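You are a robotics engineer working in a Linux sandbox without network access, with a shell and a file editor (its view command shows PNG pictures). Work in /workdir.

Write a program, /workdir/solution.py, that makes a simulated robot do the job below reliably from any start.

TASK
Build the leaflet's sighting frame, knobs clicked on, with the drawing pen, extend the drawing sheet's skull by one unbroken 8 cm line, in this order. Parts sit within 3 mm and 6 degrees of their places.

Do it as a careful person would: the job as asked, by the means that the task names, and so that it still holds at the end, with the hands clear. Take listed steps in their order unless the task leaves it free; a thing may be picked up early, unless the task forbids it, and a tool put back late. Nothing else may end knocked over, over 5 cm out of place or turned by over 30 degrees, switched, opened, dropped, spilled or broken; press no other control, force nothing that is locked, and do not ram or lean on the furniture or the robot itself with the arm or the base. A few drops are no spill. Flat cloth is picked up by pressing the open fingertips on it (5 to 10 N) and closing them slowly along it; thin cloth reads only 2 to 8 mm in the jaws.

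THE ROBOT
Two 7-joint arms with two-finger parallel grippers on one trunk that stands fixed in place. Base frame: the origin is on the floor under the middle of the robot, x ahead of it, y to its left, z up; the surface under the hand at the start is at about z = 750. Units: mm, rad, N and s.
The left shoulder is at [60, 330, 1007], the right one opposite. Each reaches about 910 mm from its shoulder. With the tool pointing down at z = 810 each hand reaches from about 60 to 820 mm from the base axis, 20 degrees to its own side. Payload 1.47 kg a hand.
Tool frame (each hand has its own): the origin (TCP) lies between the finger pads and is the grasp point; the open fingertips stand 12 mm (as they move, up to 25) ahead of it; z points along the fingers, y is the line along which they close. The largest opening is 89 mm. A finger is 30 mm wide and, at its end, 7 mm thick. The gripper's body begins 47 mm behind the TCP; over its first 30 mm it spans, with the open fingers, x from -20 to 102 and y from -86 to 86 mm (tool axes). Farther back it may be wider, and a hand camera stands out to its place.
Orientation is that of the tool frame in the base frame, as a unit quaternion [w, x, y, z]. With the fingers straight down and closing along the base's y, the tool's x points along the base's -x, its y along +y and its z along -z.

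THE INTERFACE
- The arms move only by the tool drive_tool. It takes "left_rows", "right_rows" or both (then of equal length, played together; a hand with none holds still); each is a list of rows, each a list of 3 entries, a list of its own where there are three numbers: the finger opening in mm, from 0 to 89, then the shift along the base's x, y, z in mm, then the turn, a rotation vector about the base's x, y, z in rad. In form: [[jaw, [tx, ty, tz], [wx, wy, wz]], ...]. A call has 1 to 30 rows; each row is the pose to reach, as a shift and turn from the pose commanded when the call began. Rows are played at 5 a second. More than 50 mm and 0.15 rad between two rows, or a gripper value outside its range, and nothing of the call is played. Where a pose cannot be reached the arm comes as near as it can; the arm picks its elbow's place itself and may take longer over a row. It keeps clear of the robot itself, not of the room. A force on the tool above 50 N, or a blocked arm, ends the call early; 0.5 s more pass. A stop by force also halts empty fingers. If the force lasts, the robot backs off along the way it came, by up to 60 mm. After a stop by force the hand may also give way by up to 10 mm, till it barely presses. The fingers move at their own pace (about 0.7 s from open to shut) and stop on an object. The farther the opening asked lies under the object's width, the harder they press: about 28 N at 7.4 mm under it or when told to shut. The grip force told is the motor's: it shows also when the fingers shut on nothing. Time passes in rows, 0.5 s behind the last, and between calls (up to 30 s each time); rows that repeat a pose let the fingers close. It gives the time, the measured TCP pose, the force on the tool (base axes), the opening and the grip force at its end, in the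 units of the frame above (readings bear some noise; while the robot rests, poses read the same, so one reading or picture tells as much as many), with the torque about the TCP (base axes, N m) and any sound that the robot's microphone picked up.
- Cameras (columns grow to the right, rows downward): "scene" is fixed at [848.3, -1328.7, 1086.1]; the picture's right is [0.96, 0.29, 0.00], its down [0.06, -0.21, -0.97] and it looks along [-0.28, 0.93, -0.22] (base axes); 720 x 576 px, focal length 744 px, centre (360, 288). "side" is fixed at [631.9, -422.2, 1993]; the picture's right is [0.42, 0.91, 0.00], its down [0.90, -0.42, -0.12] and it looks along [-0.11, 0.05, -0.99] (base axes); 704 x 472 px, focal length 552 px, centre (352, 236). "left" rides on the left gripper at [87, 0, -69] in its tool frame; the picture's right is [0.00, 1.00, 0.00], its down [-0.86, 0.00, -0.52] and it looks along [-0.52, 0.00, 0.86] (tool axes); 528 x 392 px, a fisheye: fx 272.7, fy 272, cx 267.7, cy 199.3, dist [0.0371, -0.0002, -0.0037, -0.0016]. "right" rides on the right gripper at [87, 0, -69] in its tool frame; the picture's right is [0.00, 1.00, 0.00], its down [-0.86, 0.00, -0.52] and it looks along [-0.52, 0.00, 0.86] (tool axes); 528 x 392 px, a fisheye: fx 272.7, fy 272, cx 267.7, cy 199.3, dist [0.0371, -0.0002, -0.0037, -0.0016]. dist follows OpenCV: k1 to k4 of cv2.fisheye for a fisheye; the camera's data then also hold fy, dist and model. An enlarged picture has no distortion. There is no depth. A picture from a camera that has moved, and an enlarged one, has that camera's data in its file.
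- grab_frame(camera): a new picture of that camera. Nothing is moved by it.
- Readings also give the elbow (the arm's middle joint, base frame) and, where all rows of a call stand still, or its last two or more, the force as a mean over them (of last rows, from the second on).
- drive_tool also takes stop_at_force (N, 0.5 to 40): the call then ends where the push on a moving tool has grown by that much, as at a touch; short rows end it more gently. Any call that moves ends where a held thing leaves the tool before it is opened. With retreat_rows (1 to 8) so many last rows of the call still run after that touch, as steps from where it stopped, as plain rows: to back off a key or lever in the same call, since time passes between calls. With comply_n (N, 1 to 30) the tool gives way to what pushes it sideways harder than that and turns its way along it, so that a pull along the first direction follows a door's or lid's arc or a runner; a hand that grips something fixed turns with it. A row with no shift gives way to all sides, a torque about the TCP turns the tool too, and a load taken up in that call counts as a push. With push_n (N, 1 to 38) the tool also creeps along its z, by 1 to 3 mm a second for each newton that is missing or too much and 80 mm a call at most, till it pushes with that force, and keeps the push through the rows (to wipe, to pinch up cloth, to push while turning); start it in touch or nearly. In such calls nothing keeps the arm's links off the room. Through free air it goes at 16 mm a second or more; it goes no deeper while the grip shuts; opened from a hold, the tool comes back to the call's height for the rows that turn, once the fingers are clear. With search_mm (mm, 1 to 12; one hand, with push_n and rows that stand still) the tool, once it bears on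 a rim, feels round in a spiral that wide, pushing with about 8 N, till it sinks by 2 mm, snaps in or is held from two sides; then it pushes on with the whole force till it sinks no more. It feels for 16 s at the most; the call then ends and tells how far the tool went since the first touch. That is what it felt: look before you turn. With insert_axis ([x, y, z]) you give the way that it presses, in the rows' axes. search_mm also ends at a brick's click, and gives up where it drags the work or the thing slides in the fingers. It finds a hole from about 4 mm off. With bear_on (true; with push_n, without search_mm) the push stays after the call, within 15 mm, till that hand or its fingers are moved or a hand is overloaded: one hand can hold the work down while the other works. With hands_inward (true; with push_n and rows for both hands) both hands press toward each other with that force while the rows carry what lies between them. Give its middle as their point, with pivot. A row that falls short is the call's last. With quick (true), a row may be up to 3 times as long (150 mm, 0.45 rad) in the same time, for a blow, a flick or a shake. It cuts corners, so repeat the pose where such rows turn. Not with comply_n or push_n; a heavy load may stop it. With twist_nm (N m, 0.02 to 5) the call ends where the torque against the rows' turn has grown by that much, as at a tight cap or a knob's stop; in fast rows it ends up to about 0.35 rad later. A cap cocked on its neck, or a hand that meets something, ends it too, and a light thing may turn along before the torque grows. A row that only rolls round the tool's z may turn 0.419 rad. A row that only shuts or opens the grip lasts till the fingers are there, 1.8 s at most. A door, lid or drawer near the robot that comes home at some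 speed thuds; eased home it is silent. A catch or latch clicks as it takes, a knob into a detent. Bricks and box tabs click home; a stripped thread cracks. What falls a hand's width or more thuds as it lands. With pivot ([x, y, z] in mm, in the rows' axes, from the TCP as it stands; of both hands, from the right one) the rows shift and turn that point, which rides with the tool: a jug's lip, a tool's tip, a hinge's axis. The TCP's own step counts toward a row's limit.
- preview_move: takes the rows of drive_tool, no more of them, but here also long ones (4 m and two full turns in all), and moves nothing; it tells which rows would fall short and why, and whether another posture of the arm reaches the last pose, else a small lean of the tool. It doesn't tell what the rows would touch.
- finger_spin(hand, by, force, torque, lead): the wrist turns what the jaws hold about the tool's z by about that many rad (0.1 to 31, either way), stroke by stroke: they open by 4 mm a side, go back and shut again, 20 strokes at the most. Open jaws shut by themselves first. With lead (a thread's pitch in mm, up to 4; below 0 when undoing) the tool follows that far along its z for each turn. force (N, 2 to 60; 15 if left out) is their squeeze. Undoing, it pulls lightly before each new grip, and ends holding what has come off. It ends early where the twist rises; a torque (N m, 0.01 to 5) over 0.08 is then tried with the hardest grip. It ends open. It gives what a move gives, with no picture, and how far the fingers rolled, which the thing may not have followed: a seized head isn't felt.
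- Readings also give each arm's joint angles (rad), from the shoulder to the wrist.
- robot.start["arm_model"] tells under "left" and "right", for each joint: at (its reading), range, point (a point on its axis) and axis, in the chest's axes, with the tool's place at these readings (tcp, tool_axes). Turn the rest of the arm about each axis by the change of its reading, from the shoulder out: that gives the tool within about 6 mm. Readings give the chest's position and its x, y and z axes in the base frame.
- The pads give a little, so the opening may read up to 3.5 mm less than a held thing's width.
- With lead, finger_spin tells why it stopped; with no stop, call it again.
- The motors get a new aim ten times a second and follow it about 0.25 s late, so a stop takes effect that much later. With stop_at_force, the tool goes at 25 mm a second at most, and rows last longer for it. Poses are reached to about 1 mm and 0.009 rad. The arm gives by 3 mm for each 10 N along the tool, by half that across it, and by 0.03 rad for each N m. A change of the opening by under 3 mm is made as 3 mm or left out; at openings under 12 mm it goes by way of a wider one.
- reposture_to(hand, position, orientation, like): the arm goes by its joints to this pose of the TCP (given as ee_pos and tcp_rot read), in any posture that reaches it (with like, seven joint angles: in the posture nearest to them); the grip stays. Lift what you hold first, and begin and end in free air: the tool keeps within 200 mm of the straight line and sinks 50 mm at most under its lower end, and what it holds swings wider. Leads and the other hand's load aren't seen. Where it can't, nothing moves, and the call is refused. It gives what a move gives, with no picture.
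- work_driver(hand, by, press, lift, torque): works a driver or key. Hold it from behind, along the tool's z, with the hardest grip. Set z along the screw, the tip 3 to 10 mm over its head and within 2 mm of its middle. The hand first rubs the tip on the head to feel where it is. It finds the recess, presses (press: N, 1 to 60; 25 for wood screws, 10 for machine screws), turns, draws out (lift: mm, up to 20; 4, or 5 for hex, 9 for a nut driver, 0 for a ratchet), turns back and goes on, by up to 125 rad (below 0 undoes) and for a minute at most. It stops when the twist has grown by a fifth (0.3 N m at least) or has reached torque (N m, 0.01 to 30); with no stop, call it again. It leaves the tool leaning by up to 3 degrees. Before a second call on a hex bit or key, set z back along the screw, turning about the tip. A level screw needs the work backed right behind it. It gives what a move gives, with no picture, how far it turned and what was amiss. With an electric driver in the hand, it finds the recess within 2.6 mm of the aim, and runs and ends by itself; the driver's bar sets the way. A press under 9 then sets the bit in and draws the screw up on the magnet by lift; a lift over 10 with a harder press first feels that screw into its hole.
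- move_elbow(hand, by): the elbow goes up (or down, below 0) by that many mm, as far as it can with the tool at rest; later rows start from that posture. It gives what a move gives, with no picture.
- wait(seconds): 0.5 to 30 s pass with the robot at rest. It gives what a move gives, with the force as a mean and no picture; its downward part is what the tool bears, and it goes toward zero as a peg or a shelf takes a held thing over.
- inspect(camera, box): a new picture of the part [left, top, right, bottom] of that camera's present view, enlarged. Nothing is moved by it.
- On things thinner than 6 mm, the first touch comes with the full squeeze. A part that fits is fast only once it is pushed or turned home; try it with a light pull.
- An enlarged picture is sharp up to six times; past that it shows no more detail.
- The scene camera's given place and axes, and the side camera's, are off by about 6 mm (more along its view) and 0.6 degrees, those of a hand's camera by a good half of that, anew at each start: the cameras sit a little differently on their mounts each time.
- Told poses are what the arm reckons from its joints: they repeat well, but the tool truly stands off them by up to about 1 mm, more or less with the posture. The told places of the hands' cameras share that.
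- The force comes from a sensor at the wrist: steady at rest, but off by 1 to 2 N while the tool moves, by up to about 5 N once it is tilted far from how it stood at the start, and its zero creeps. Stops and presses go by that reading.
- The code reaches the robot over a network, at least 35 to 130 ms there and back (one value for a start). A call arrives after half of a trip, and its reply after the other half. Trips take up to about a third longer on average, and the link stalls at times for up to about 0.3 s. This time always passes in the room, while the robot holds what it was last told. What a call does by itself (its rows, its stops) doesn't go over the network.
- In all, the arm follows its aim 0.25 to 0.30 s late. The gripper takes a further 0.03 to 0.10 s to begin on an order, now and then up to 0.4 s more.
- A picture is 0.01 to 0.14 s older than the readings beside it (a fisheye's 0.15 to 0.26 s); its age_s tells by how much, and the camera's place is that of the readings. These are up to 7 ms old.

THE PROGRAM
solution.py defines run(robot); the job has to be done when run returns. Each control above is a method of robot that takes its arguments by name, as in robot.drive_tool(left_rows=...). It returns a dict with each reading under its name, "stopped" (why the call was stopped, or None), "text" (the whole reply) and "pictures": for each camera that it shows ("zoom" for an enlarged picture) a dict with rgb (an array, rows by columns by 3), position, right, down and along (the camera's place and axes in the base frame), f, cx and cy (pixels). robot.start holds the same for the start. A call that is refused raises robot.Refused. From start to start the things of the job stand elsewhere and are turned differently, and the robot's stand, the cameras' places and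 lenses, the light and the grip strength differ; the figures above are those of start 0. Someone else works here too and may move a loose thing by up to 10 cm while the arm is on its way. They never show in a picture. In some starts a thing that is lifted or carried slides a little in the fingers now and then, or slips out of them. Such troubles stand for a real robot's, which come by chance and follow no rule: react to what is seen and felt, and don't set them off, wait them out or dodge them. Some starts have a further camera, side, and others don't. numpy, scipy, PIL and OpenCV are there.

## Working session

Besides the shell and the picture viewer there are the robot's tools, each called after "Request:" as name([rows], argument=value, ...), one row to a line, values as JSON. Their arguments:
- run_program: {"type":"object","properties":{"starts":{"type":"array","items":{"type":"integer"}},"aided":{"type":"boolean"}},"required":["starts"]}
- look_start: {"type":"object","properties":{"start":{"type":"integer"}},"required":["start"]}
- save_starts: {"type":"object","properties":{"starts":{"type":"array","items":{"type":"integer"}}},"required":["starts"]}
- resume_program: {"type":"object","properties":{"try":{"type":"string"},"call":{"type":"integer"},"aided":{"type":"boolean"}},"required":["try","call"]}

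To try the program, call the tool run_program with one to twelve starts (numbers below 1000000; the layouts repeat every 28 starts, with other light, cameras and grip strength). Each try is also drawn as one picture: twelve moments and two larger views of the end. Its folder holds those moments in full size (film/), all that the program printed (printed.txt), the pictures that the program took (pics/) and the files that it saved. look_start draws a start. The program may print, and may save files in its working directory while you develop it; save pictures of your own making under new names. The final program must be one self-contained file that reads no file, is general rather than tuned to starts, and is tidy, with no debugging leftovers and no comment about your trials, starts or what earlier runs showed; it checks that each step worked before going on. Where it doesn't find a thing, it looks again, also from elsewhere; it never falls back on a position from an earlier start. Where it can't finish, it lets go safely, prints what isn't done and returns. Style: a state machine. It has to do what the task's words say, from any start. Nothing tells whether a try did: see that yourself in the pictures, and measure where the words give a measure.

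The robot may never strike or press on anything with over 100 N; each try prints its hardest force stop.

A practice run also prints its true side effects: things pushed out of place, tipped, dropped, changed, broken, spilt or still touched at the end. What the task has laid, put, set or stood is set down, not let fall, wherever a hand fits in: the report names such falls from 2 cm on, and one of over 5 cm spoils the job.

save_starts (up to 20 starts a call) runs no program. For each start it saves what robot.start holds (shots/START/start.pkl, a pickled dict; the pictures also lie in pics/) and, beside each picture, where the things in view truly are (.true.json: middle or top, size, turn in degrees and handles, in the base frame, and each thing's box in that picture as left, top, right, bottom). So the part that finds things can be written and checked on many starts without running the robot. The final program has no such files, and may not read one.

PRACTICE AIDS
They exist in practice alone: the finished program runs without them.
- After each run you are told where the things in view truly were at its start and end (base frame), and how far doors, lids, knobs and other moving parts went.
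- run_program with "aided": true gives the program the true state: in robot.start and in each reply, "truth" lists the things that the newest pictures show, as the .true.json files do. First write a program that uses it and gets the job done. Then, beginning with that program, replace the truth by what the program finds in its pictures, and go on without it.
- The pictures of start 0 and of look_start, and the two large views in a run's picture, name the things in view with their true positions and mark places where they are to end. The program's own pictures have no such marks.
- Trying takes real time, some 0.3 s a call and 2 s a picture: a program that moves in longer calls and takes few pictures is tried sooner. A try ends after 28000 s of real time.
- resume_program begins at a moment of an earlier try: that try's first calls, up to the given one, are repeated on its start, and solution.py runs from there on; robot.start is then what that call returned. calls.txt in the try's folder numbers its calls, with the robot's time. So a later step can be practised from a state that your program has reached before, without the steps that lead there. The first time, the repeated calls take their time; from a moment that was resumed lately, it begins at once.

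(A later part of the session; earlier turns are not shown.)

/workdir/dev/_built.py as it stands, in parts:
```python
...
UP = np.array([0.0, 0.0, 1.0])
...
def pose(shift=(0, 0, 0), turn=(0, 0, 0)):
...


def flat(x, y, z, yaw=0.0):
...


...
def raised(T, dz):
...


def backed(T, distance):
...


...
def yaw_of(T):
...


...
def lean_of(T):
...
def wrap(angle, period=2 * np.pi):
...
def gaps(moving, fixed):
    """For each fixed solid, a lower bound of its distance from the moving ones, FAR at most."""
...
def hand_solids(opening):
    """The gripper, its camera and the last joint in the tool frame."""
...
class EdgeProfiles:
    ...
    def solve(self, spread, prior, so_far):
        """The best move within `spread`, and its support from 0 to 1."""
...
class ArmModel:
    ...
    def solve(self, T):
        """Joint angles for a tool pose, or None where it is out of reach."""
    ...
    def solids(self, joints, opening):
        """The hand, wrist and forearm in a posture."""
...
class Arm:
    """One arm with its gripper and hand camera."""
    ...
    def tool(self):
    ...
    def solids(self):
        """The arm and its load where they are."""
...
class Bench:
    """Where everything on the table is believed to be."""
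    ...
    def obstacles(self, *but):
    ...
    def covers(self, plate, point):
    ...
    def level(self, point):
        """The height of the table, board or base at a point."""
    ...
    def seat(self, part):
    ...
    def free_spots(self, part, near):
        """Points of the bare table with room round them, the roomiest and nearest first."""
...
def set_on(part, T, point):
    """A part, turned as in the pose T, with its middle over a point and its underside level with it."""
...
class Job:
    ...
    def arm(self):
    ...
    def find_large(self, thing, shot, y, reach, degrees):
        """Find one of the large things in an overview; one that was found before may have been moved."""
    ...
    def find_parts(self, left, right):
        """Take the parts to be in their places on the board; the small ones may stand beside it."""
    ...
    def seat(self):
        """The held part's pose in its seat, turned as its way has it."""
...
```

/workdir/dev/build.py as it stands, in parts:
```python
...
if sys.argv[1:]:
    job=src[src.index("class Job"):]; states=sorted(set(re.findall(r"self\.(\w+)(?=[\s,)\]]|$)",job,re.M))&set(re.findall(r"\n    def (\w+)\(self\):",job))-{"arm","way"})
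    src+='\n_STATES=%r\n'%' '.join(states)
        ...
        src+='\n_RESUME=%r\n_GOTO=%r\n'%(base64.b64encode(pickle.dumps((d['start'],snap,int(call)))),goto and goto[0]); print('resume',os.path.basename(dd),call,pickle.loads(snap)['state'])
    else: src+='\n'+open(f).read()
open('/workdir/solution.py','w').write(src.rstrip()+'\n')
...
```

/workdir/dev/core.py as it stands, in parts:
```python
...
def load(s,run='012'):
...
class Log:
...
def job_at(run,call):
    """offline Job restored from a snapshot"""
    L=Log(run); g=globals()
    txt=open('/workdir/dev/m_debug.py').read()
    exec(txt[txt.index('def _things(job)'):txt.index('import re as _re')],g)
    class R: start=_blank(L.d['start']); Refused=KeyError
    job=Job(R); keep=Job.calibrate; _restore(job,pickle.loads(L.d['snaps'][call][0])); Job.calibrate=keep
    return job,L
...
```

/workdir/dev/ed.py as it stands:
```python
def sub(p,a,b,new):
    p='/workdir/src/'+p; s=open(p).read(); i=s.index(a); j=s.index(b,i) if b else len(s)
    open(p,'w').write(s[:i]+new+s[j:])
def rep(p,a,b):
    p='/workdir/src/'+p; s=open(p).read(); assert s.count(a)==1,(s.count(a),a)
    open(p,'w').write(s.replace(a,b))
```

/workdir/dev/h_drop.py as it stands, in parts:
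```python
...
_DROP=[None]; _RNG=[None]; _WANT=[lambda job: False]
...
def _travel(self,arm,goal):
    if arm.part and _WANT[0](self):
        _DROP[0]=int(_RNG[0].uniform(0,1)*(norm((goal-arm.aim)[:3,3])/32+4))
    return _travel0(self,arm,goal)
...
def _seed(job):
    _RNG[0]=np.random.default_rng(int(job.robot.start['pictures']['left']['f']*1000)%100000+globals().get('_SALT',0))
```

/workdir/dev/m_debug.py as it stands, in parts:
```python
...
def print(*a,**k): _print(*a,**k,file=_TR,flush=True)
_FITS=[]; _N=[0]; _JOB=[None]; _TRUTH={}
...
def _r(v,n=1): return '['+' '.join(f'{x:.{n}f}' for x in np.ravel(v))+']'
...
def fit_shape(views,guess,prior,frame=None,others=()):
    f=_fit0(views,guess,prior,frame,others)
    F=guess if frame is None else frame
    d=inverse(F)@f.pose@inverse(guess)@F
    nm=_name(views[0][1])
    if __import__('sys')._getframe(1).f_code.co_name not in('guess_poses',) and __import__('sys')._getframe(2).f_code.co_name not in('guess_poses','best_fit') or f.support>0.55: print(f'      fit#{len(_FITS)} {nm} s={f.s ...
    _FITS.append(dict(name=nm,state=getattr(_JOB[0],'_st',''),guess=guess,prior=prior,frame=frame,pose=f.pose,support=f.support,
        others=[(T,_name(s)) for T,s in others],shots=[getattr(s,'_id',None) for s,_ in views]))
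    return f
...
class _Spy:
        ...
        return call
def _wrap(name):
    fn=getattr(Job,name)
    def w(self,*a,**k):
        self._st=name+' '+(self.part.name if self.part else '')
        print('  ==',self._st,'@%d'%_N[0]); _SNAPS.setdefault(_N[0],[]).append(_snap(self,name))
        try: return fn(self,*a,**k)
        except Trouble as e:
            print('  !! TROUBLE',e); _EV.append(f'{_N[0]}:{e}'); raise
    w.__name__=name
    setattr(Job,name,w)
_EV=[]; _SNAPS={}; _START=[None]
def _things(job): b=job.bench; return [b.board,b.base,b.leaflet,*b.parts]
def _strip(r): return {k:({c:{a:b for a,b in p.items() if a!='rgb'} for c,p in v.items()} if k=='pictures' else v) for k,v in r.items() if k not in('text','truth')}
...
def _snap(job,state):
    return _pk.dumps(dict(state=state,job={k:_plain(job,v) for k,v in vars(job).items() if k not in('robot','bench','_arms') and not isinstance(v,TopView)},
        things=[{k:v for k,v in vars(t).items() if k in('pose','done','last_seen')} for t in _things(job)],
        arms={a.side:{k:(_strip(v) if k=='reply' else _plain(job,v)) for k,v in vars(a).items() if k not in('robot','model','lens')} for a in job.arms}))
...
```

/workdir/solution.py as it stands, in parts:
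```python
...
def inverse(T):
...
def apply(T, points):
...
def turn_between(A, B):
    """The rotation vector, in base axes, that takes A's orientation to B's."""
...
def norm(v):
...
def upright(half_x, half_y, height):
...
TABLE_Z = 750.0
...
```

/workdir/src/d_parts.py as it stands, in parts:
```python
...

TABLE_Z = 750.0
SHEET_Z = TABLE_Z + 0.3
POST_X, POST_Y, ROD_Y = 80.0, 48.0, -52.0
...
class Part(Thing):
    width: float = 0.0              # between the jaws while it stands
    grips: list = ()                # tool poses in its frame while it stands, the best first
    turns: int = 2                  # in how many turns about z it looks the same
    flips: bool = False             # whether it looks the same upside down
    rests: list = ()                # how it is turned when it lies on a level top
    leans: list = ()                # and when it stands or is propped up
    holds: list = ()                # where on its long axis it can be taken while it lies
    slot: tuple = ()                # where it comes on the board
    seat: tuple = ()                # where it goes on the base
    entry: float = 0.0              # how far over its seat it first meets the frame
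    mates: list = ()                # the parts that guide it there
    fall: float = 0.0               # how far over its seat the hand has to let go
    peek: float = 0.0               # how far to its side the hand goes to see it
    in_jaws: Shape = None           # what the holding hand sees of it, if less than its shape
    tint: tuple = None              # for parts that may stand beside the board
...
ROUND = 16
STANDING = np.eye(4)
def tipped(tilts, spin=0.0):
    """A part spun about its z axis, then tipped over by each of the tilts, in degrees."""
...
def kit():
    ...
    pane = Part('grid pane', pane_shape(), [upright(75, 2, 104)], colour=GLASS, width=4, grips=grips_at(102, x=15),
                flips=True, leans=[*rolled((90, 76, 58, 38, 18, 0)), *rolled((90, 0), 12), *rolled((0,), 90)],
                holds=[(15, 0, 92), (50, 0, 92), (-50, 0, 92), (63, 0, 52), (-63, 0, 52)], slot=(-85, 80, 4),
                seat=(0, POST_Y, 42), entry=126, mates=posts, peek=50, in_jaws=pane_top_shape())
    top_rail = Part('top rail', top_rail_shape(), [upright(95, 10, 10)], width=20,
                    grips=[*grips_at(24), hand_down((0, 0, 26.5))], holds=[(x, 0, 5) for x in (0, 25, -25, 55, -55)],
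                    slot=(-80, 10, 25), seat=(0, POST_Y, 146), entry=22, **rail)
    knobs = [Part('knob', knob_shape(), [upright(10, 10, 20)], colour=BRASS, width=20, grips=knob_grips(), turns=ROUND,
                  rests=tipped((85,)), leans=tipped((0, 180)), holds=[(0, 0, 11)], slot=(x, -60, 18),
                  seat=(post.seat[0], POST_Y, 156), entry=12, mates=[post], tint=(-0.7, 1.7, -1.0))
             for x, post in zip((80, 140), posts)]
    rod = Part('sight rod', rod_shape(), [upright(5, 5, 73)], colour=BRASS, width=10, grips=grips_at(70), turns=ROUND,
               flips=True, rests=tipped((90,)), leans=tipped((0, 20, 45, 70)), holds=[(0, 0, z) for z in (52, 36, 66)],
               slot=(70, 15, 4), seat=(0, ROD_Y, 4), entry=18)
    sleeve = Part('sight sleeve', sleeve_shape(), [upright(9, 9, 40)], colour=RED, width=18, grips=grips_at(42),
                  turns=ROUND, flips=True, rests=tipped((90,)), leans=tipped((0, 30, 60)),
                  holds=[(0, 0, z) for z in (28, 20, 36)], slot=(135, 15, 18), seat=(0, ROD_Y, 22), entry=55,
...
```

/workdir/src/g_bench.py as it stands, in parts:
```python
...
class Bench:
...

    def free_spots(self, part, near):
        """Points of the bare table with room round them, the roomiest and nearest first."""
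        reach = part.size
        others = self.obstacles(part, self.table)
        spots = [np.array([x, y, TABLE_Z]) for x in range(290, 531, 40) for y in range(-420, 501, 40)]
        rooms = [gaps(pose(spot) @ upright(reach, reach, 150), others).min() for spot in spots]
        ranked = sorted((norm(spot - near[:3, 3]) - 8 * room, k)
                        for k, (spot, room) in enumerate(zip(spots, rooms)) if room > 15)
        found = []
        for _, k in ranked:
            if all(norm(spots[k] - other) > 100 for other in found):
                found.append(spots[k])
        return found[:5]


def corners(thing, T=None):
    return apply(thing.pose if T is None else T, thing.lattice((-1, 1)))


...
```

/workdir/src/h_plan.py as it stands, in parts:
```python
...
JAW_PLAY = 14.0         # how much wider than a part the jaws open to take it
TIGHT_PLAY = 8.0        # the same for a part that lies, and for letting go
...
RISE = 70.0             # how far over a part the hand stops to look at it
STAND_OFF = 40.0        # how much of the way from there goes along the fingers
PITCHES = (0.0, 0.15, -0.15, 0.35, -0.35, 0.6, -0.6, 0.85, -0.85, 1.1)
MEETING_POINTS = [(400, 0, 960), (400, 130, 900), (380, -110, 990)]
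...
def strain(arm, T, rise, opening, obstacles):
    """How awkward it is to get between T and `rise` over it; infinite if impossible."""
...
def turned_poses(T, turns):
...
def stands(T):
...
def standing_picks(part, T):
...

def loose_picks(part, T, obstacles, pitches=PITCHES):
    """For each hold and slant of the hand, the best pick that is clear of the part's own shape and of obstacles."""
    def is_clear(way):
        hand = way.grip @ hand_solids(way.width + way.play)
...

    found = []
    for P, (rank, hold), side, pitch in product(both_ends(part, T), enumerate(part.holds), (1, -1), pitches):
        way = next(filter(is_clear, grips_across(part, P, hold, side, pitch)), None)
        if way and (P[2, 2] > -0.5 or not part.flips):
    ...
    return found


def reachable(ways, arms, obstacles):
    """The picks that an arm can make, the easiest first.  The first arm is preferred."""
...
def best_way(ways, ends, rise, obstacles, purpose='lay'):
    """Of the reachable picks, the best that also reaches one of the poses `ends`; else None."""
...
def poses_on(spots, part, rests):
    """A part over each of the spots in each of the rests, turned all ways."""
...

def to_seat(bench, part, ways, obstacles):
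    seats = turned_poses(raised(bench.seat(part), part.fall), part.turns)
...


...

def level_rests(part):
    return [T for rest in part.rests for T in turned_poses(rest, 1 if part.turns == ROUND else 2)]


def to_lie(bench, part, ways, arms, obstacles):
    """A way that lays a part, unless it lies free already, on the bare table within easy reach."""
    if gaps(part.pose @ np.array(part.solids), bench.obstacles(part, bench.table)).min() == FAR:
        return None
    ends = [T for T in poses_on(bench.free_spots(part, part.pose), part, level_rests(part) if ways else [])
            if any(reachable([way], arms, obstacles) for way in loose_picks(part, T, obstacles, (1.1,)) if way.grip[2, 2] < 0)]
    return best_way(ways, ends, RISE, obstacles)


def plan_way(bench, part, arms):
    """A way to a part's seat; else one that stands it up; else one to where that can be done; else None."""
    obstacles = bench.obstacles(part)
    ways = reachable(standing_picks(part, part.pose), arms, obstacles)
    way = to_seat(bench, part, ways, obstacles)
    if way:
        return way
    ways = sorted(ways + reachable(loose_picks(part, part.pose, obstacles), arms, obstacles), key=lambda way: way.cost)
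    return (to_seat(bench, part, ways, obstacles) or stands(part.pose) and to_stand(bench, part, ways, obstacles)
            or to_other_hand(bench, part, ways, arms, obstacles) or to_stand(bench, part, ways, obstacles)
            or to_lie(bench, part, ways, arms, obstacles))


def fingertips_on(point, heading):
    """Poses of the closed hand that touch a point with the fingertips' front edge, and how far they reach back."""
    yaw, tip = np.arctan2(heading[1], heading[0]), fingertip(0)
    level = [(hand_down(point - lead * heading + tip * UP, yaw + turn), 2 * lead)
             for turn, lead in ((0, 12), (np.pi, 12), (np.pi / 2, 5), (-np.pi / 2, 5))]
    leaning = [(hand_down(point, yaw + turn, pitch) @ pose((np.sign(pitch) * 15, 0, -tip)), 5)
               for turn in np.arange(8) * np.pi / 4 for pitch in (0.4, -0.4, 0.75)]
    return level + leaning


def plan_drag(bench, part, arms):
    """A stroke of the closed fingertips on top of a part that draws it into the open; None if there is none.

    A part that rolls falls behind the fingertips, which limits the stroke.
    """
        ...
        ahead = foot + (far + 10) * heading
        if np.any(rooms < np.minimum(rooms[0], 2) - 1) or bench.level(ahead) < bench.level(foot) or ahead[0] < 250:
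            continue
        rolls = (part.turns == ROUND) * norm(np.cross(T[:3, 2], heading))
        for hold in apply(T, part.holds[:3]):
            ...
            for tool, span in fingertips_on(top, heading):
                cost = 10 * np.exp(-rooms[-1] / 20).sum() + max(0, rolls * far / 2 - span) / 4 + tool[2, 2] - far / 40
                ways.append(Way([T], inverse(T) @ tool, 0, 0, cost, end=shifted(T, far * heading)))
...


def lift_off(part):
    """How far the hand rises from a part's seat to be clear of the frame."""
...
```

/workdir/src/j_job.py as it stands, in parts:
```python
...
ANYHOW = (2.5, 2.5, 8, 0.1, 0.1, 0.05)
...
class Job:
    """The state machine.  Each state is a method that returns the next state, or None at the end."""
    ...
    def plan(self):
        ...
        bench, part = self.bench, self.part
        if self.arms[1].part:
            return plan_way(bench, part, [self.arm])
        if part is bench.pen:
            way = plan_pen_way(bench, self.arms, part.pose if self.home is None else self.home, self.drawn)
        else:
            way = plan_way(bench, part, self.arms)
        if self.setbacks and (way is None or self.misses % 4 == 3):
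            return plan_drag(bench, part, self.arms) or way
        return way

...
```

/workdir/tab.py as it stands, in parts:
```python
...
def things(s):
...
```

```bash
cd /workdir; export OMP_NUM_THREADS=1 OPENBLAS_NUM_THREADS=1; cat tab.py | head -20; python - <<'EOF'
exec(open('/workdir/dev/core.py').read())
import tab
for s,run in ((13,'026_start13'),(3,'026_start3')):
    job,L=job_at(run,sorted(Log(run).d['snaps'])[2]); b=job.bench
    T=tab.things(s)
    for t in (T.values() if isinstance(T,dict) else T):
        t=t if isinstance(t,dict) else t[0]
        if any(k in t['name'] for k in('board','base','leaf','knob','pen','sheet')): print({k:v for k,v in t.items() if k in('name','centre','yaw','size')})
    for t in (b.board,b.base,b.leaflet): print(t.name,t.pose[:3,3],np.degrees(yaw_of(t.pose)))
EOF
```

```text
import json,glob,pickle,sys
def things(s):
    T={}
    for f in glob.glob(f'shots/{s}/pics/*.true.json'):
        for t in json.load(open(f))['things']:
            T[(t['name'],tuple(t['centre']))]=t
    return T
if __name__=='__main__':
  for s in range(int(sys.argv[1]),int(sys.argv[2])):
    d=pickle.load(open(f'shots/{s}/start.pkl','rb'))
    print('=====',s,list(d['pictures']),d['left_ee_pos'],d['right_ee_pos'],d['chest position'], d['pictures']['scene']['position'])
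    for k,t in sorted(things(s).items()):
        print('  ',t['name'],t['centre'],t.get('size'),t.get('yaw'),t.get('tilt'),t.get('foot_top_z'), {a:b for a,b in t.items() if a not in('name','centre','size','yaw','tilt','foot_top_z','box','own_corners','lies_open','top_z','corners')} or '')
{'name': 'frame base', 'centre': [421.0, -176.0, 761.0], 'size': [200.0, 150.0, 22.0], 'yaw': -91.0}
{'name': 'post knob', 'centre': [316.0, 101.0, 778.0], 'size': [20.0, 19.0, 20.0], 'yaw': -90.0}
{'name': 'post knob', 'centre': [316.0, 41.0, 778.0], 'size': [20.0, 19.0, 20.0], 'yaw': -90.0}
{'name': 'drawing pen', 'centre': [690.0, 51.0, 756.0], 'size': [12.0, 12.0, 130.0], 'yaw': -180.0}
{'name': 'drawing sheet', 'centre': [700.0, -104.0, 750.0]}
{'name': 'frame board', 'centre': [376.0, 181.0, 764.0], 'size': [360.0, 230.0, 28.0], 'yaw': -90.0}
{'name': 'pen cap', 'centre': [690.0, 110.0, 758.0], 'size': [16.0, 13.0, 44.0], 'yaw': -180.0}
board [375.894 182.273 750.   ] -90.13553831191317
base [ 421.499 -176.485  750.   ] -91.53830958582745
leaflet [ 356.434 -590.648  750.   ] -84.59096108090368
{'name': 'frame base', 'centre': [401.0, -321.0, 761.0], 'size': [200.0, 150.0, 22.0], 'yaw': 0.0}
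{'name': 'post knob', 'centre': [338.0, 3.0, 778.0], 'size': [20.0, 19.0, 20.0], 'yaw': -90.0}
{'name': 'post knob', 'centre': [346.0, -236.0, 760.0], 'size': [20.0, 19.0, 20.0], 'yaw': 3.0}
{'name': 'drawing pen', 'centre': [697.0, -75.0, 756.0], 'size': [12.0, 12.0, 130.0], 'yaw': -173.0}
{'name': 'drawing sheet', 'centre': [700.0, -204.0, 750.0]}
{'name': 'frame board', 'centre': [398.0, 83.0, 764.0], 'size': [360.0, 230.0, 28.0], 'yaw': -90.0}
{'name': 'graphite pencil', 'centre': [666.0, -473.0, 754.0], 'size': [7.0, 8.0, 168.0], 'yaw': -2.0}
{'name': 'pen cap', 'centre': [690.0, -16.0, 758.0], 'size': [16.0, 13.0, 44.0], 'yaw': -173.0}
board [396.557  82.019 750.   ] -90.1070811711433
base [ 401.115 -321.929  750.   ] 0.3337252974519626
leaflet [ 369.777 -658.922  750.   ] -82.57994147517795
```

```bash
cd /workdir; export OMP_NUM_THREADS=1 OPENBLAS_NUM_THREADS=1; python - <<'EOF'
exec(open('/workdir/dev/ed.py').read())
rep('h_plan.py',''' or bench.level(ahead) < bench.level(foot) or ahead[0] < 250:
            continue
''',''' or bench.level(ahead) < bench.level(foot):
            continue
        crowding = 10 * np.exp(-rooms[-1] / 20).sum() + 40 * np.exp((TABLE_FRONT - ahead[0]) / 50) - far / 40
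''')
rep('h_plan.py','''cost = 10 * np.exp(-rooms[-1] / 20).sum() + max(0, rolls * far / 2 - span) / 4 + tool[2, 2] - far / 40''','''cost = crowding + max(0, rolls * far / 2 - span) / 4 + tool[2, 2]''')
rep('d_parts.py','''TABLE_Z = 750.0
''','''TABLE_Z, TABLE_FRONT = 750.0, 220.0
''')
EOF
cat > dev/lays.py <<'EOF'
exec(open('/workdir/dev/core.py').read())
import tab, time as _t
def layout(s,built=0):
    T=list(tab.things(s).values()); g=lambda n:[t for t in T if t['name']==n]
    b=Bench(); P=lambda t,z:flat(*t['centre'][:2],z,np.radians(t['yaw'] or 0))
    b.board.pose=P(g('frame board')[0],750); b.base.pose=P(g('frame base')[0],750)
    b.leaflet.pose=flat(365,min(-590,b.base.pose[1,3]-335),750,np.radians(-84))
    for i,p in enumerate(b.parts[:10]):
        p.pose=b.board.pose@pose(p.slot)
        if p.tint and i!=5:
            for t in g('post knob' if p.name=='knob' else p.name):
                if not b.covers(b.board,np.array(t['centre'])): p.pose=P(t,750)
        if i<built: p.pose=b.seat(p)
    class R: start=pickle.load(open(f'/workdir/shots/{s}/start.pkl','rb')); Refused=KeyError
    return b,[Arm(R,'right'),Arm(R,'left')]
def say(w): return w and f"{w.purpose}/{w.arm.side[0]}/{lean_of(w.starts[0]@w.grip@pose(turn=(np.pi,0,0))):.1f}"
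EOF
cat > /tmp/t1.py <<'EOF'
exec(open('/workdir/dev/lays.py').read())
for s in range(28):
    out=[]
    for i in range(10):
        b,arms=layout(s,i); w=plan_way(b,b.parts[i],arms)
        if not w or w.purpose!='seat' or w.play!=JAW_PLAY or w.arm.side=='left': out.append(f'{i}:{say(w)}')
    print(s,*out,flush=True)
EOF
cat > /tmp/t2.py <<'EOF'
exec(open('/workdir/dev/lays.py').read())
rng=np.random.default_rng(0)
for i in (0,2,4,5,7,8,9):
    out=[]; t0=_t.time()
    for s in (0,3,7,12,16,21):
        b,arms=layout(s,i); p=b.parts[i]
        spots=b.free_spots(p,b.base.pose)
        p.pose=flat(*spots[rng.integers(len(spots))],rng.uniform(0,6.3))@set_on(p,p.rests[0],0*UP)
        out.append(say(plan_way(b,p,arms)))
    print(p.name,*out,'%.0fs'%(_t.time()-t0),flush=True)
EOF
(python /tmp/t1.py > /tmp/o1 2>&1 &  python /tmp/t2.py > /tmp/o2 2>&1; wait); cat /tmp/o1 /tmp/o2 | cut -c1-150
```

```text
0 2:seat/l/0.3
1 2:seat/l/0.3
2 2:seat/l/0.3 6:seat/l/0.5
3 6:seat/r/1.1
4
5 7:seat/l/0.0 8:seat/l/0.3 9:seat/l/0.0
6 8:seat/l/0.2
7
8 8:seat/l/0.0
9 3:seat/l/0.0 4:seat/l/0.0
10 8:seat/l/0.0
11 2:seat/l/0.3 8:seat/l/0.3
12
13
14 2:seat/l/0.3 3:seat/l/0.0 4:seat/l/0.0
15
16
17
18 8:seat/l/0.0
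19 8:seat/l/0.0
20 2:seat/l/0.3
21 7:seat/l/0.0 8:seat/l/0.0
22 1:seat/l/0.0 6:seat/l/0.0
23 7:seat/l/0.0 8:seat/l/0.0 9:seat/l/0.0
24 8:seat/l/0.0
25 8:seat/l/0.0
26
27
post seat/l/1.1 present/l/0.6 seat/l/0.4 seat/l/0.1 seat/r/0.6 seat/l/0.1 5s
bottom rail present/l/0.0 present/l/0.2 present/l/0.2 present/l/0.6 present/l/0.1 present/l/0.6 15s
top rail present/l/0.1 present/l/0.2 present/r/0.1 present/l/0.2 present/l/0.1 present/l/0.2 16s
knob None None None lay/r/0.4 lay/l/0.2 None 10s
sight rod seat/l/1.1 seat/r/0.6 seat/l/0.3 seat/r/0.6 seat/r/1.1 seat/l/0.9 9s
sight sleeve seat/r/0.6 seat/r/0.6 seat/l/0.4 seat/r/0.4 seat/r/0.6 seat/r/0.4 9s
peep sight present/l/0.1 present/l/0.6 present/r/0.0 present/l/0.6 present/r/0.6 present/l/0.0 8s
```

```bash
cd /workdir; export OMP_NUM_THREADS=1 OPENBLAS_NUM_THREADS=1; python - <<'EOF'
exec(open('/workdir/dev/ed.py').read())
sub('h_plan.py','def to_seat','def fingertips_on','''def level_rests(part):
    return [T for rest in part.rests for T in turned_poses(rest, 1 if part.turns == ROUND else 2)]


class Planner:
    """Finds the next way for a part of the frame.  Its plans take reachable picks and give a way or None."""

    def __init__(self, bench, part, arms):
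        self.bench, self.part, self.arms = bench, part, arms
        self.obstacles = bench.obstacles(part)

    @cached_property
    def spots(self):
        return self.bench.free_spots(self.part, self.part.pose)

    def way(self):
        """A way to the part's seat; else one that stands it up; else one to where that can be done."""
        part, T = self.part, self.part.pose
        return (self.to_seat(reachable(standing_picks(part, T), self.arms, self.obstacles)) or self.onward(T)
                or self.to_lie(self.picks(T)))

    def picks(self, T):
        ways = standing_picks(self.part, T) + loose_picks(self.part, T, self.obstacles)
        return reachable(ways, self.arms, self.obstacles)

    def onward(self, T):
        ways = self.picks(T)
        if stands(T):
            return self.to_seat(ways) or self.to_stand(ways) or self.to_other_hand(ways)
        if self.part.rights:
            return self.to_stand(ways) or self.to_seat(ways)
        return self.to_seat(ways) or self.to_other_hand(ways) or self.to_stand(ways)

    def to_seat(self, ways):
        seats = turned_poses(raised(self.bench.seat(self.part), self.part.fall), self.part.turns)
        return best_way(ways, seats, lift_off(self.part), self.obstacles, 'seat')

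    def to_stand(self, ways):
        """Stand the part on the bare table, unless it is too thin for that."""
        rests = tipped({0, self.part.rights}) if self.part.rests else []
        return best_way(ways, poses_on(self.spots, self.part, rests), RISE, self.obstacles)

    def to_other_hand(self, ways):
        """Hold the part up, upright, for the other hand to take it on from there."""
        part, ends = self.part, poses_on(MEETING_POINTS, self.part, [STANDING])
        takes = [T @ grip @ hand_solids(part.width + JAW_PLAY)
                 for T in turned_poses(STANDING, part.turns) for grip in part.grips]
        ways = [way for way in ways if len(self.arms) == 2 and any(
            gaps(way.grip @ hand_solids(way.width + way.play), take).min() > 2 for take in takes)]
        for plan, way in product((self.to_seat, self.to_stand), ways[:12]):
            giver, taker, opening = way.arm, self.arms[way.arm is self.arms[0]], way.width + TIGHT_PLAY
            costs = [sum(strain(giver, backed(T @ way.grip, back), 0, opening, self.obstacles) for back in (0, 90))
                     for T in ends]
            for T in [ends[k] for k in np.argsort(costs)[:6] if costs[k] < 3]:
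                around = np.array([*self.obstacles, *giver.model.solids(giver.model.solve(T @ way.grip), opening)])
                if plan(reachable(standing_picks(part, T), [taker], around)):
                    return replace(way, end=T, purpose='present')
        return None

    def to_lie(self, ways):
        """Lay the part on the bare table where it can be taken onward."""
        ends = poses_on(self.spots, self.part, level_rests(self.part))
        moves = (best_way(ways, [T], RISE, self.obstacles) for T in ends)
        return next((way for way in moves if way and self.onward(way.end)), None)


''')
rep('h_plan.py','''def loose_picks(part, T, obstacles, pitches=PITCHES):''','''def loose_picks(part, T, obstacles):''')
rep('h_plan.py','(1, -1), pitches):','(1, -1), PITCHES):')
rep('h_plan.py','0.85, -0.85, 1.1)','0.85, -0.85, 1.1, -1.1)')
rep('j_job.py','plan_way(bench, part, [self.arm])','Planner(bench, part, [self.arm]).way()')
rep('j_job.py','plan_way(bench, part, self.arms)','Planner(bench, part, self.arms).way()')
rep('d_parts.py','''    holds: list''','''    rights: float = 0.0             # from how many degrees of tilt it rights itself
    holds: list''')
rep('d_parts.py',"leans=tipped((0, 180)), holds","leans=tipped((0, 180)), rights=18, holds")
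EOF
cat >> dev/core.py <<'EOF'
def plan_way(b,p,arms): return Planner(b,p,arms).way()
EOF
sed -i 's/for i in (0,2,4,5,7,8,9)/for i in (5,6,9)/' /tmp/t2.py
(python dev/evp.py 5,6,9 | grep -v 't 0 .*| seat' > /tmp/o1 2>&1 &  python /tmp/t2.py > /tmp/o2 2>&1; wait); cat /tmp/o1 /tmp/o2 | cut -c1-150
```

```text
14 knob t 85 [306. 130. 778.] | lay left c11.1 lean 0.86 end [450. 503. 752.] 0s 
14 knob t 85 [528. -71. 760.] | lay left c6.7 lean 1.10 end [532. 502. 752.] 0s 
14 peep sight t 102 [446.  27. 758.] | present right c3.7 lean 0.35 end [400. 130. 900.] 0s 
15 knob t 84 [318. -22. 778.] | lay right c6.7 lean 1.10 end [288. 338. 752.] 1s 
15 knob t 85 [ 435. -208.  782.] | lay right c9.3 lean 1.10 end [ 293. -220.  752.] 0s 
15 peep sight t 99 [ 453. -240.  780.] | drag left c35.2 lean 0.40 end [ 421. -297.  783.] 0s 
16 knob t 84 [291.  -1. 778.] | lay left c5.7 lean 1.10 end [ 530. -137.  752.] 1s 
17 knob t 84 [ 378. -117.  778.] | lay right c10.7 lean 0.85 end [370. 337. 752.] 1s 
19 knob t 85 [312.  66. 778.] | lay right c6.5 lean 0.15 end [523. -27. 759.] 2s 
19 knob t 84 [ 291. -102.  760.] | lay left c5.7 lean 0.00 end [ 290. -270.  759.] 2s 
19 peep sight t 102 [399.  54. 776.] | drag left c26.6 lean 0.00 end [408.  95. 780.] 0s 
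20 peep sight t 102 [ 354. -133.  758.] | drag right c33.3 lean 0.40 end [ 419. -126.  762.] 0s 
22 knob t 84 [361.  62. 778.] | lay right c5.5 lean 0.15 end [ 520. -140.  759.] 1s 
22 peep sight t 102 [ 388. -114.  758.] | present right c4.0 lean 0.35 end [400. 130. 900.] 1s 
23 knob t 180 [288.  72. 778.] | drag right c45.4 lean 0.40 end [330.  72. 788.] 4s 
24 knob t 0 [ 420. -356.  760.] | None 3s [('leaflet', 0)]
24 peep sight t 102 [458. -65. 758.] | drag right c44.8 lean 0.40 end [440. -67. 762.] 0s 
25 knob t 180 [ 291. -199.  760.] | drag left c32.9 lean 0.00 end [ 291. -241.  770.] 5s 
knob lay/l/1.1 lay/r/0.1 lay/l/0.3 seat/r/0.8 lay/l/0.0 seat/r/0.8 9s
knob lay/r/0.4 lay/r/0.2 lay/l/0.3 lay/l/0.0 lay/l/1.1 lay/r/0.0 10s
peep sight lay/r/0.1 present/l/0.0 lay/l/0.1 lay/r/0.2 present/l/0.2 present/r/0.0 20s
```

```bash
cd /workdir; export OMP_NUM_THREADS=1 OPENBLAS_NUM_THREADS=1; python - <<'EOF'
exec(open('/workdir/dev/ed.py').read())
sub('g_bench.py','    def free_spots','def corners','''    def free_spots(self, part, near):
        """Points of the bare table, well apart and with room round them, the roomiest and nearest first."""
        others, found = self.obstacles(part, self.table), []
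        spots = [np.array([x, y, TABLE_Z]) for x in range(300, 511, 30) for y in range(-420, 501, 40)]
        rooms = [(spot, gaps(pose(spot) @ upright(part.size, part.size, 150), others).min()) for spot in spots]
        for spot, room in sorted(rooms, key=lambda pair: norm(pair[0] - near[:3, 3]) - 8 * pair[1]):
            if room > 15 and all(norm(spot - other) > 100 for other in found):
                found.append(spot)
        return found


''')
rep('h_plan.py','''    def __init__(self, bench, part, arms):
        self.bench, self.part, self.arms = bench, part, arms
        self.obstacles = bench.obstacles(part)

    @cached_property
    def spots(self):
        return self.bench.free_spots(self.part, self.part.pose)
''','''    def __init__(self, bench, part, arms):
        self.bench, self.part, self.both = bench, part, arms
        self.arms = [arm for arm in arms if not arm.part]
        self.obstacles = bench.obstacles(part)

    @cached_property
    def spots(self):
        """Free spots of the table from which the part, once it stands there, can be seated."""
        return [spot for spot in self.bench.free_spots(self.part, self.part.pose)[:7]
                if self.to_seat(reachable(standing_picks(self.part, pose(spot)), self.both, self.obstacles))][:4]
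''')
rep('j_job.py','''        if self.arms[1].part:
            return Planner(bench, part, [self.arm]).way()
''','')
rep('j_job.py','if self.setbacks and (way is None','if self.setbacks and not self.arms[1].part and (way is None')
EOF
cat > dev/h_try.py <<'EOF'

def _hook(job):
    _seed(job); todo={i for i in range(11) if _RNG[0].uniform()<_PDROP.get(i,_PDROP['*'])}; print('will drop',todo)
    def want(job):
        i=job.bench.parts.index(job.part)
        if i in todo and job._st.startswith(('carry','read_sk')):
            todo.discard(i); return True
    _WANT[0]=want
    align0=Job.align
    def align(self):
        _DROP[0]=None
        return align0(self)
    align.__name__='align'; Job.align=align
EOF
python - <<'EOF'
import re
p='/workdir/dev/h_drop.py'; s=open(p).read()
s=s.replace("_DROP[0]=int(_RNG[0].uniform(0,1)*(norm((goal-arm.aim)[:3,3])/32+4))","_DROP[0]=int(_RNG[0].uniform(0,1)*(norm((goal-arm.aim)[:3,3])/36+1))")
s=s.replace("int(job.robot.start['pictures']['left']['f']*1000)%100000","int(abs(sum(job.robot.start['pictures']['left']['position'])+sum(job.robot.start['right_ee_pos']))*100)")
open(p,'w').write(s)
p='/workdir/dev/m_debug.py'; s=open(p).read()
s=s.replace("if __import__('sys')._getframe(1).f_code.co_name not in('guess_poses',) and __import__('sys')._getframe(2).f_code.co_name not in('guess_poses','best_fit') or f.support>0.55: print(","""callers=[__import__('sys')._getframe(k).f_code.co_name for k in (1,2)]
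    if 'fit_loose' in callers: return f
    if not {'best_fit','measure_held'}&set(callers) or callers[0]=='measure_held' or f.support>0.55 and 'best_fit' in callers: print(""")
s=s.replace("def _wrap(name):","""def _true(name,c):
    nm={'post':'grooved post','knob':'post knob'}.get(name,name)
    ts=[t for n,t in _TRUTH.values() if t['name']==nm and n>_N[0]-8]
    t=min(ts,key=lambda t:norm(t['centre']-c),default=None)
    return f"true {t['centre']} tilt {t.get('tilt')}" if t else ''
_gp0=guess_poses
def guess_poses(shots,part,spot,reach,bench,hints):
    fits=_gp0(shots,part,spot,reach,bench,hints)
    for f in fits[:1 if reach<50 else 3]:
        c=apply(f.pose,part.middle)
        _FITS.append(dict(name=part.name,state='search',guess=f.pose,prior=ANYHOW,frame=None,pose=f.pose,support=f.support,others=[],shots=[s._id for s in shots]))
        print(f'      guess#{len(_FITS)-1} r{reach:.0f} ev={f.evidence:.2f} s={f.support:.2f} v={f.in_view:.1f} tone={f.tone:.2f} at={_r(c)} tilt={np.degrees(lean_of(f.pose)):.0f}',_true(part.name,c))
    return fits
_mh0=Job.measure_held
def _mh(self,*a):
    old=self.arm.held; _mh0(self,*a); d=self.arm.held@inverse(old)
    print(f'      held moved {_r(apply(self.arm.held,self.arm.part.middle)-apply(old,self.arm.part.middle))} r={_r(1000*turn_between(np.eye(4),d),0)} best={max(f["support"] for f in _FITS[-5:]):.2f}')
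Job.measure_held=_mh
_plan0=Job.plan
def _plan(self):
    t0=time.process_time(); w=_plan0(self)
    if w: print(f'      way {w.purpose} {w.arm.side} cost {w.cost:.1f} lean {lean_of(w.starts[0]@w.grip@pose(turn=(np.pi,0,0))):.2f} from {_r(w.starts[0][:3,3],0)} tilt {np.degrees(lean_of(w.starts[0])):.0f} to {_r(w.end[:3,3],0)} {time.process_time()-t0:.0f}s')
    return w
Job.plan=_plan
def _wrap(name):""")
s=s.replace("def _things(job): b=job.bench; return [b.board,b.base,b.leaflet,*b.parts]","def _things(job): b=job.bench; return [b.board,b.base,b.leaflet,*b.parts,b.helper]")
s=s.replace("if k in('pose','done','last_seen')}","if k in('pose','done','last_seen') or k=='solids' and t is job.bench.helper}")
open(p,'w').write(s)
p='/workdir/dev/build.py'; s=open(p).read()
s=s.replace('-{"arm","way"})','-{"arm","way","seat","goal","plan","report","place_to_put"})')
s=s.replace("    else: src+=","    elif '=' in f: src+='\\n'+f+'\\n'\n    else: src+=")
open(p,'w').write(s)
EOF
grep -n "_wrap\|_STATES" dev/m_debug.py | head; python dev/build.py dev/m_debug.py dev/h_drop.py dev/h_try.py "_PDROP={'*':0.33,3:0,0:0.2,1:0.2,10:0.15,2:0.5,4:0.5,9:0.5}"; grep -n "^_STATES" solution.py; python -m pyflakes solution.py 2>/dev/null | head
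```

```text
81:def _wrap(name):
125:    if callable(_f) and _n in _STATES.split(): _wrap(_n)
2165:_STATES='align approach calibrate carry check check_line choose drag draw give_up grasp insert lay lift press read_sketch recover release resume search survey take_over take_stock use withdraw'
```

```bash
cd /workdir; export OMP_NUM_THREADS=1 OPENBLAS_NUM_THREADS=1; sed -i 's/(?=\[\\s,)\\\]\]|\$)/(?=[\\s,)\\]}]|$)/' dev/build.py; grep -n 'states=' dev/build.py | cut -c1-140; cat > dev/evl.py <<'EOF'
# regression of the survey on logged runs
exec(open('/workdir/dev/core.py').read())
import time as _t
for d in sorted(x for r in sys.argv[1:] for x in glob.glob(f'/workdir/runs/{r}*')):
    run=os.path.basename(d); L=Log(run); k=sorted(L.d['snaps'])
    ref,_=job_at(run,k[2]); job,_=job_at(run,k[1]); ids=[i for i,r in enumerate(L.raw) if r[5].startswith('survey')][:2]
    right,left=map(L.shot,ids); b=job.bench; t0=_t.time(); out=[]; sup=[]
    bf0=best_fit
    def best_fit(*a,**k):
        f=bf0(*a,**k); sup.append(round(f.support,2)); return f
    try:
        job.find_large(b.board,left,100,300,range(-180,0,2)); job.find_large(b.base,right,-150,330,range(0,360,3)); job.find_large(b.leaflet,right,-600,220,range(-110,-70,2)); job.find_parts(left,right)
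    except Trouble as e: out.append(str(e))
    best_fit=bf0
    for t,u in zip([b.board,b.base,b.leaflet,*b.parts[:10]],[ref.bench.board,ref.bench.base,ref.bench.leaflet,*ref.bench.parts]):
        if t.pose is None or u.pose is None: out.append(t.name+' None'); continue
        e=norm((t.pose-u.pose)[:3,3]); a=abs(wrap(yaw_of(t.pose)-yaw_of(u.pose)))
        if e>2.5 or a>.02 and t in(b.board,b.base,b.leaflet): out.append(f'{t.name} {e:.0f} {a:.2f}')
    print(run[4:],*sup[:3],*out,'%.0fs'%(_t.time()-t0),flush=True)
EOF
(python dev/evl.py 026 027_start14 027_start15 027_start16 > /tmp/o1 2>&1 &  python dev/evl.py 027_start17 027_start18 027_start19 027_start2 > /tmp/o2 2>&1; wait); cat /tmp/o1 /tmp/o2 | cut -c1-150
```

```text
4:    job=src[src.index("class Job"):]; states=sorted(set(re.findall(r"self\.(\w+)(?=[\s,)\]}]|$)",job,re.M))&set(re.findall(r"\n    def (\w
start10 0.74 0.75 0.55 4s
start12 0.75 0.71 0.58 4s
start13 0.72 0.69 0.65 4s
start3 0.81 0.71 0.63 4s
start4 0.76 0.66 0.53 4s
start9 0.72 0.72 0.56 4s
start14 0.75 0.69 0.57 4s
start15 0.78 0.7 0.55 4s
start16 0.77 0.75 0.6 4s
start17 0.82 0.72 0.6 4s
start18 0.72 0.67 0.56 4s
start19 0.72 0.65 0.52 4s
start20 0.72 0.72 0.66 4s
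start21 0.76 0.73 0.64 4s
start22 0.78 0.78 0.63 4s
start23 0.75 0.68 0.64 4s
start24 0.81 0.69 0.57 4s
start25 0.76 0.69 0.59 4s
```

```bash
cd /workdir; python dev/build.py dev/m_debug.py dev/h_drop.py dev/h_try.py "_PDROP={'*':0.33,3:0,0:0.2,1:0.2,10:0.15,2:0.5,4:0.5,9:0.5}"; grep -n "^_STATES" solution.py | cut -c1-260; cp -r src old/src_028
```

```text
2165:_STATES='align approach calibrate carry check check_line choose drag draw give_up grasp insert lay lift present press read_sketch recover release resume search survey take_over take_stock use withdraw'
```

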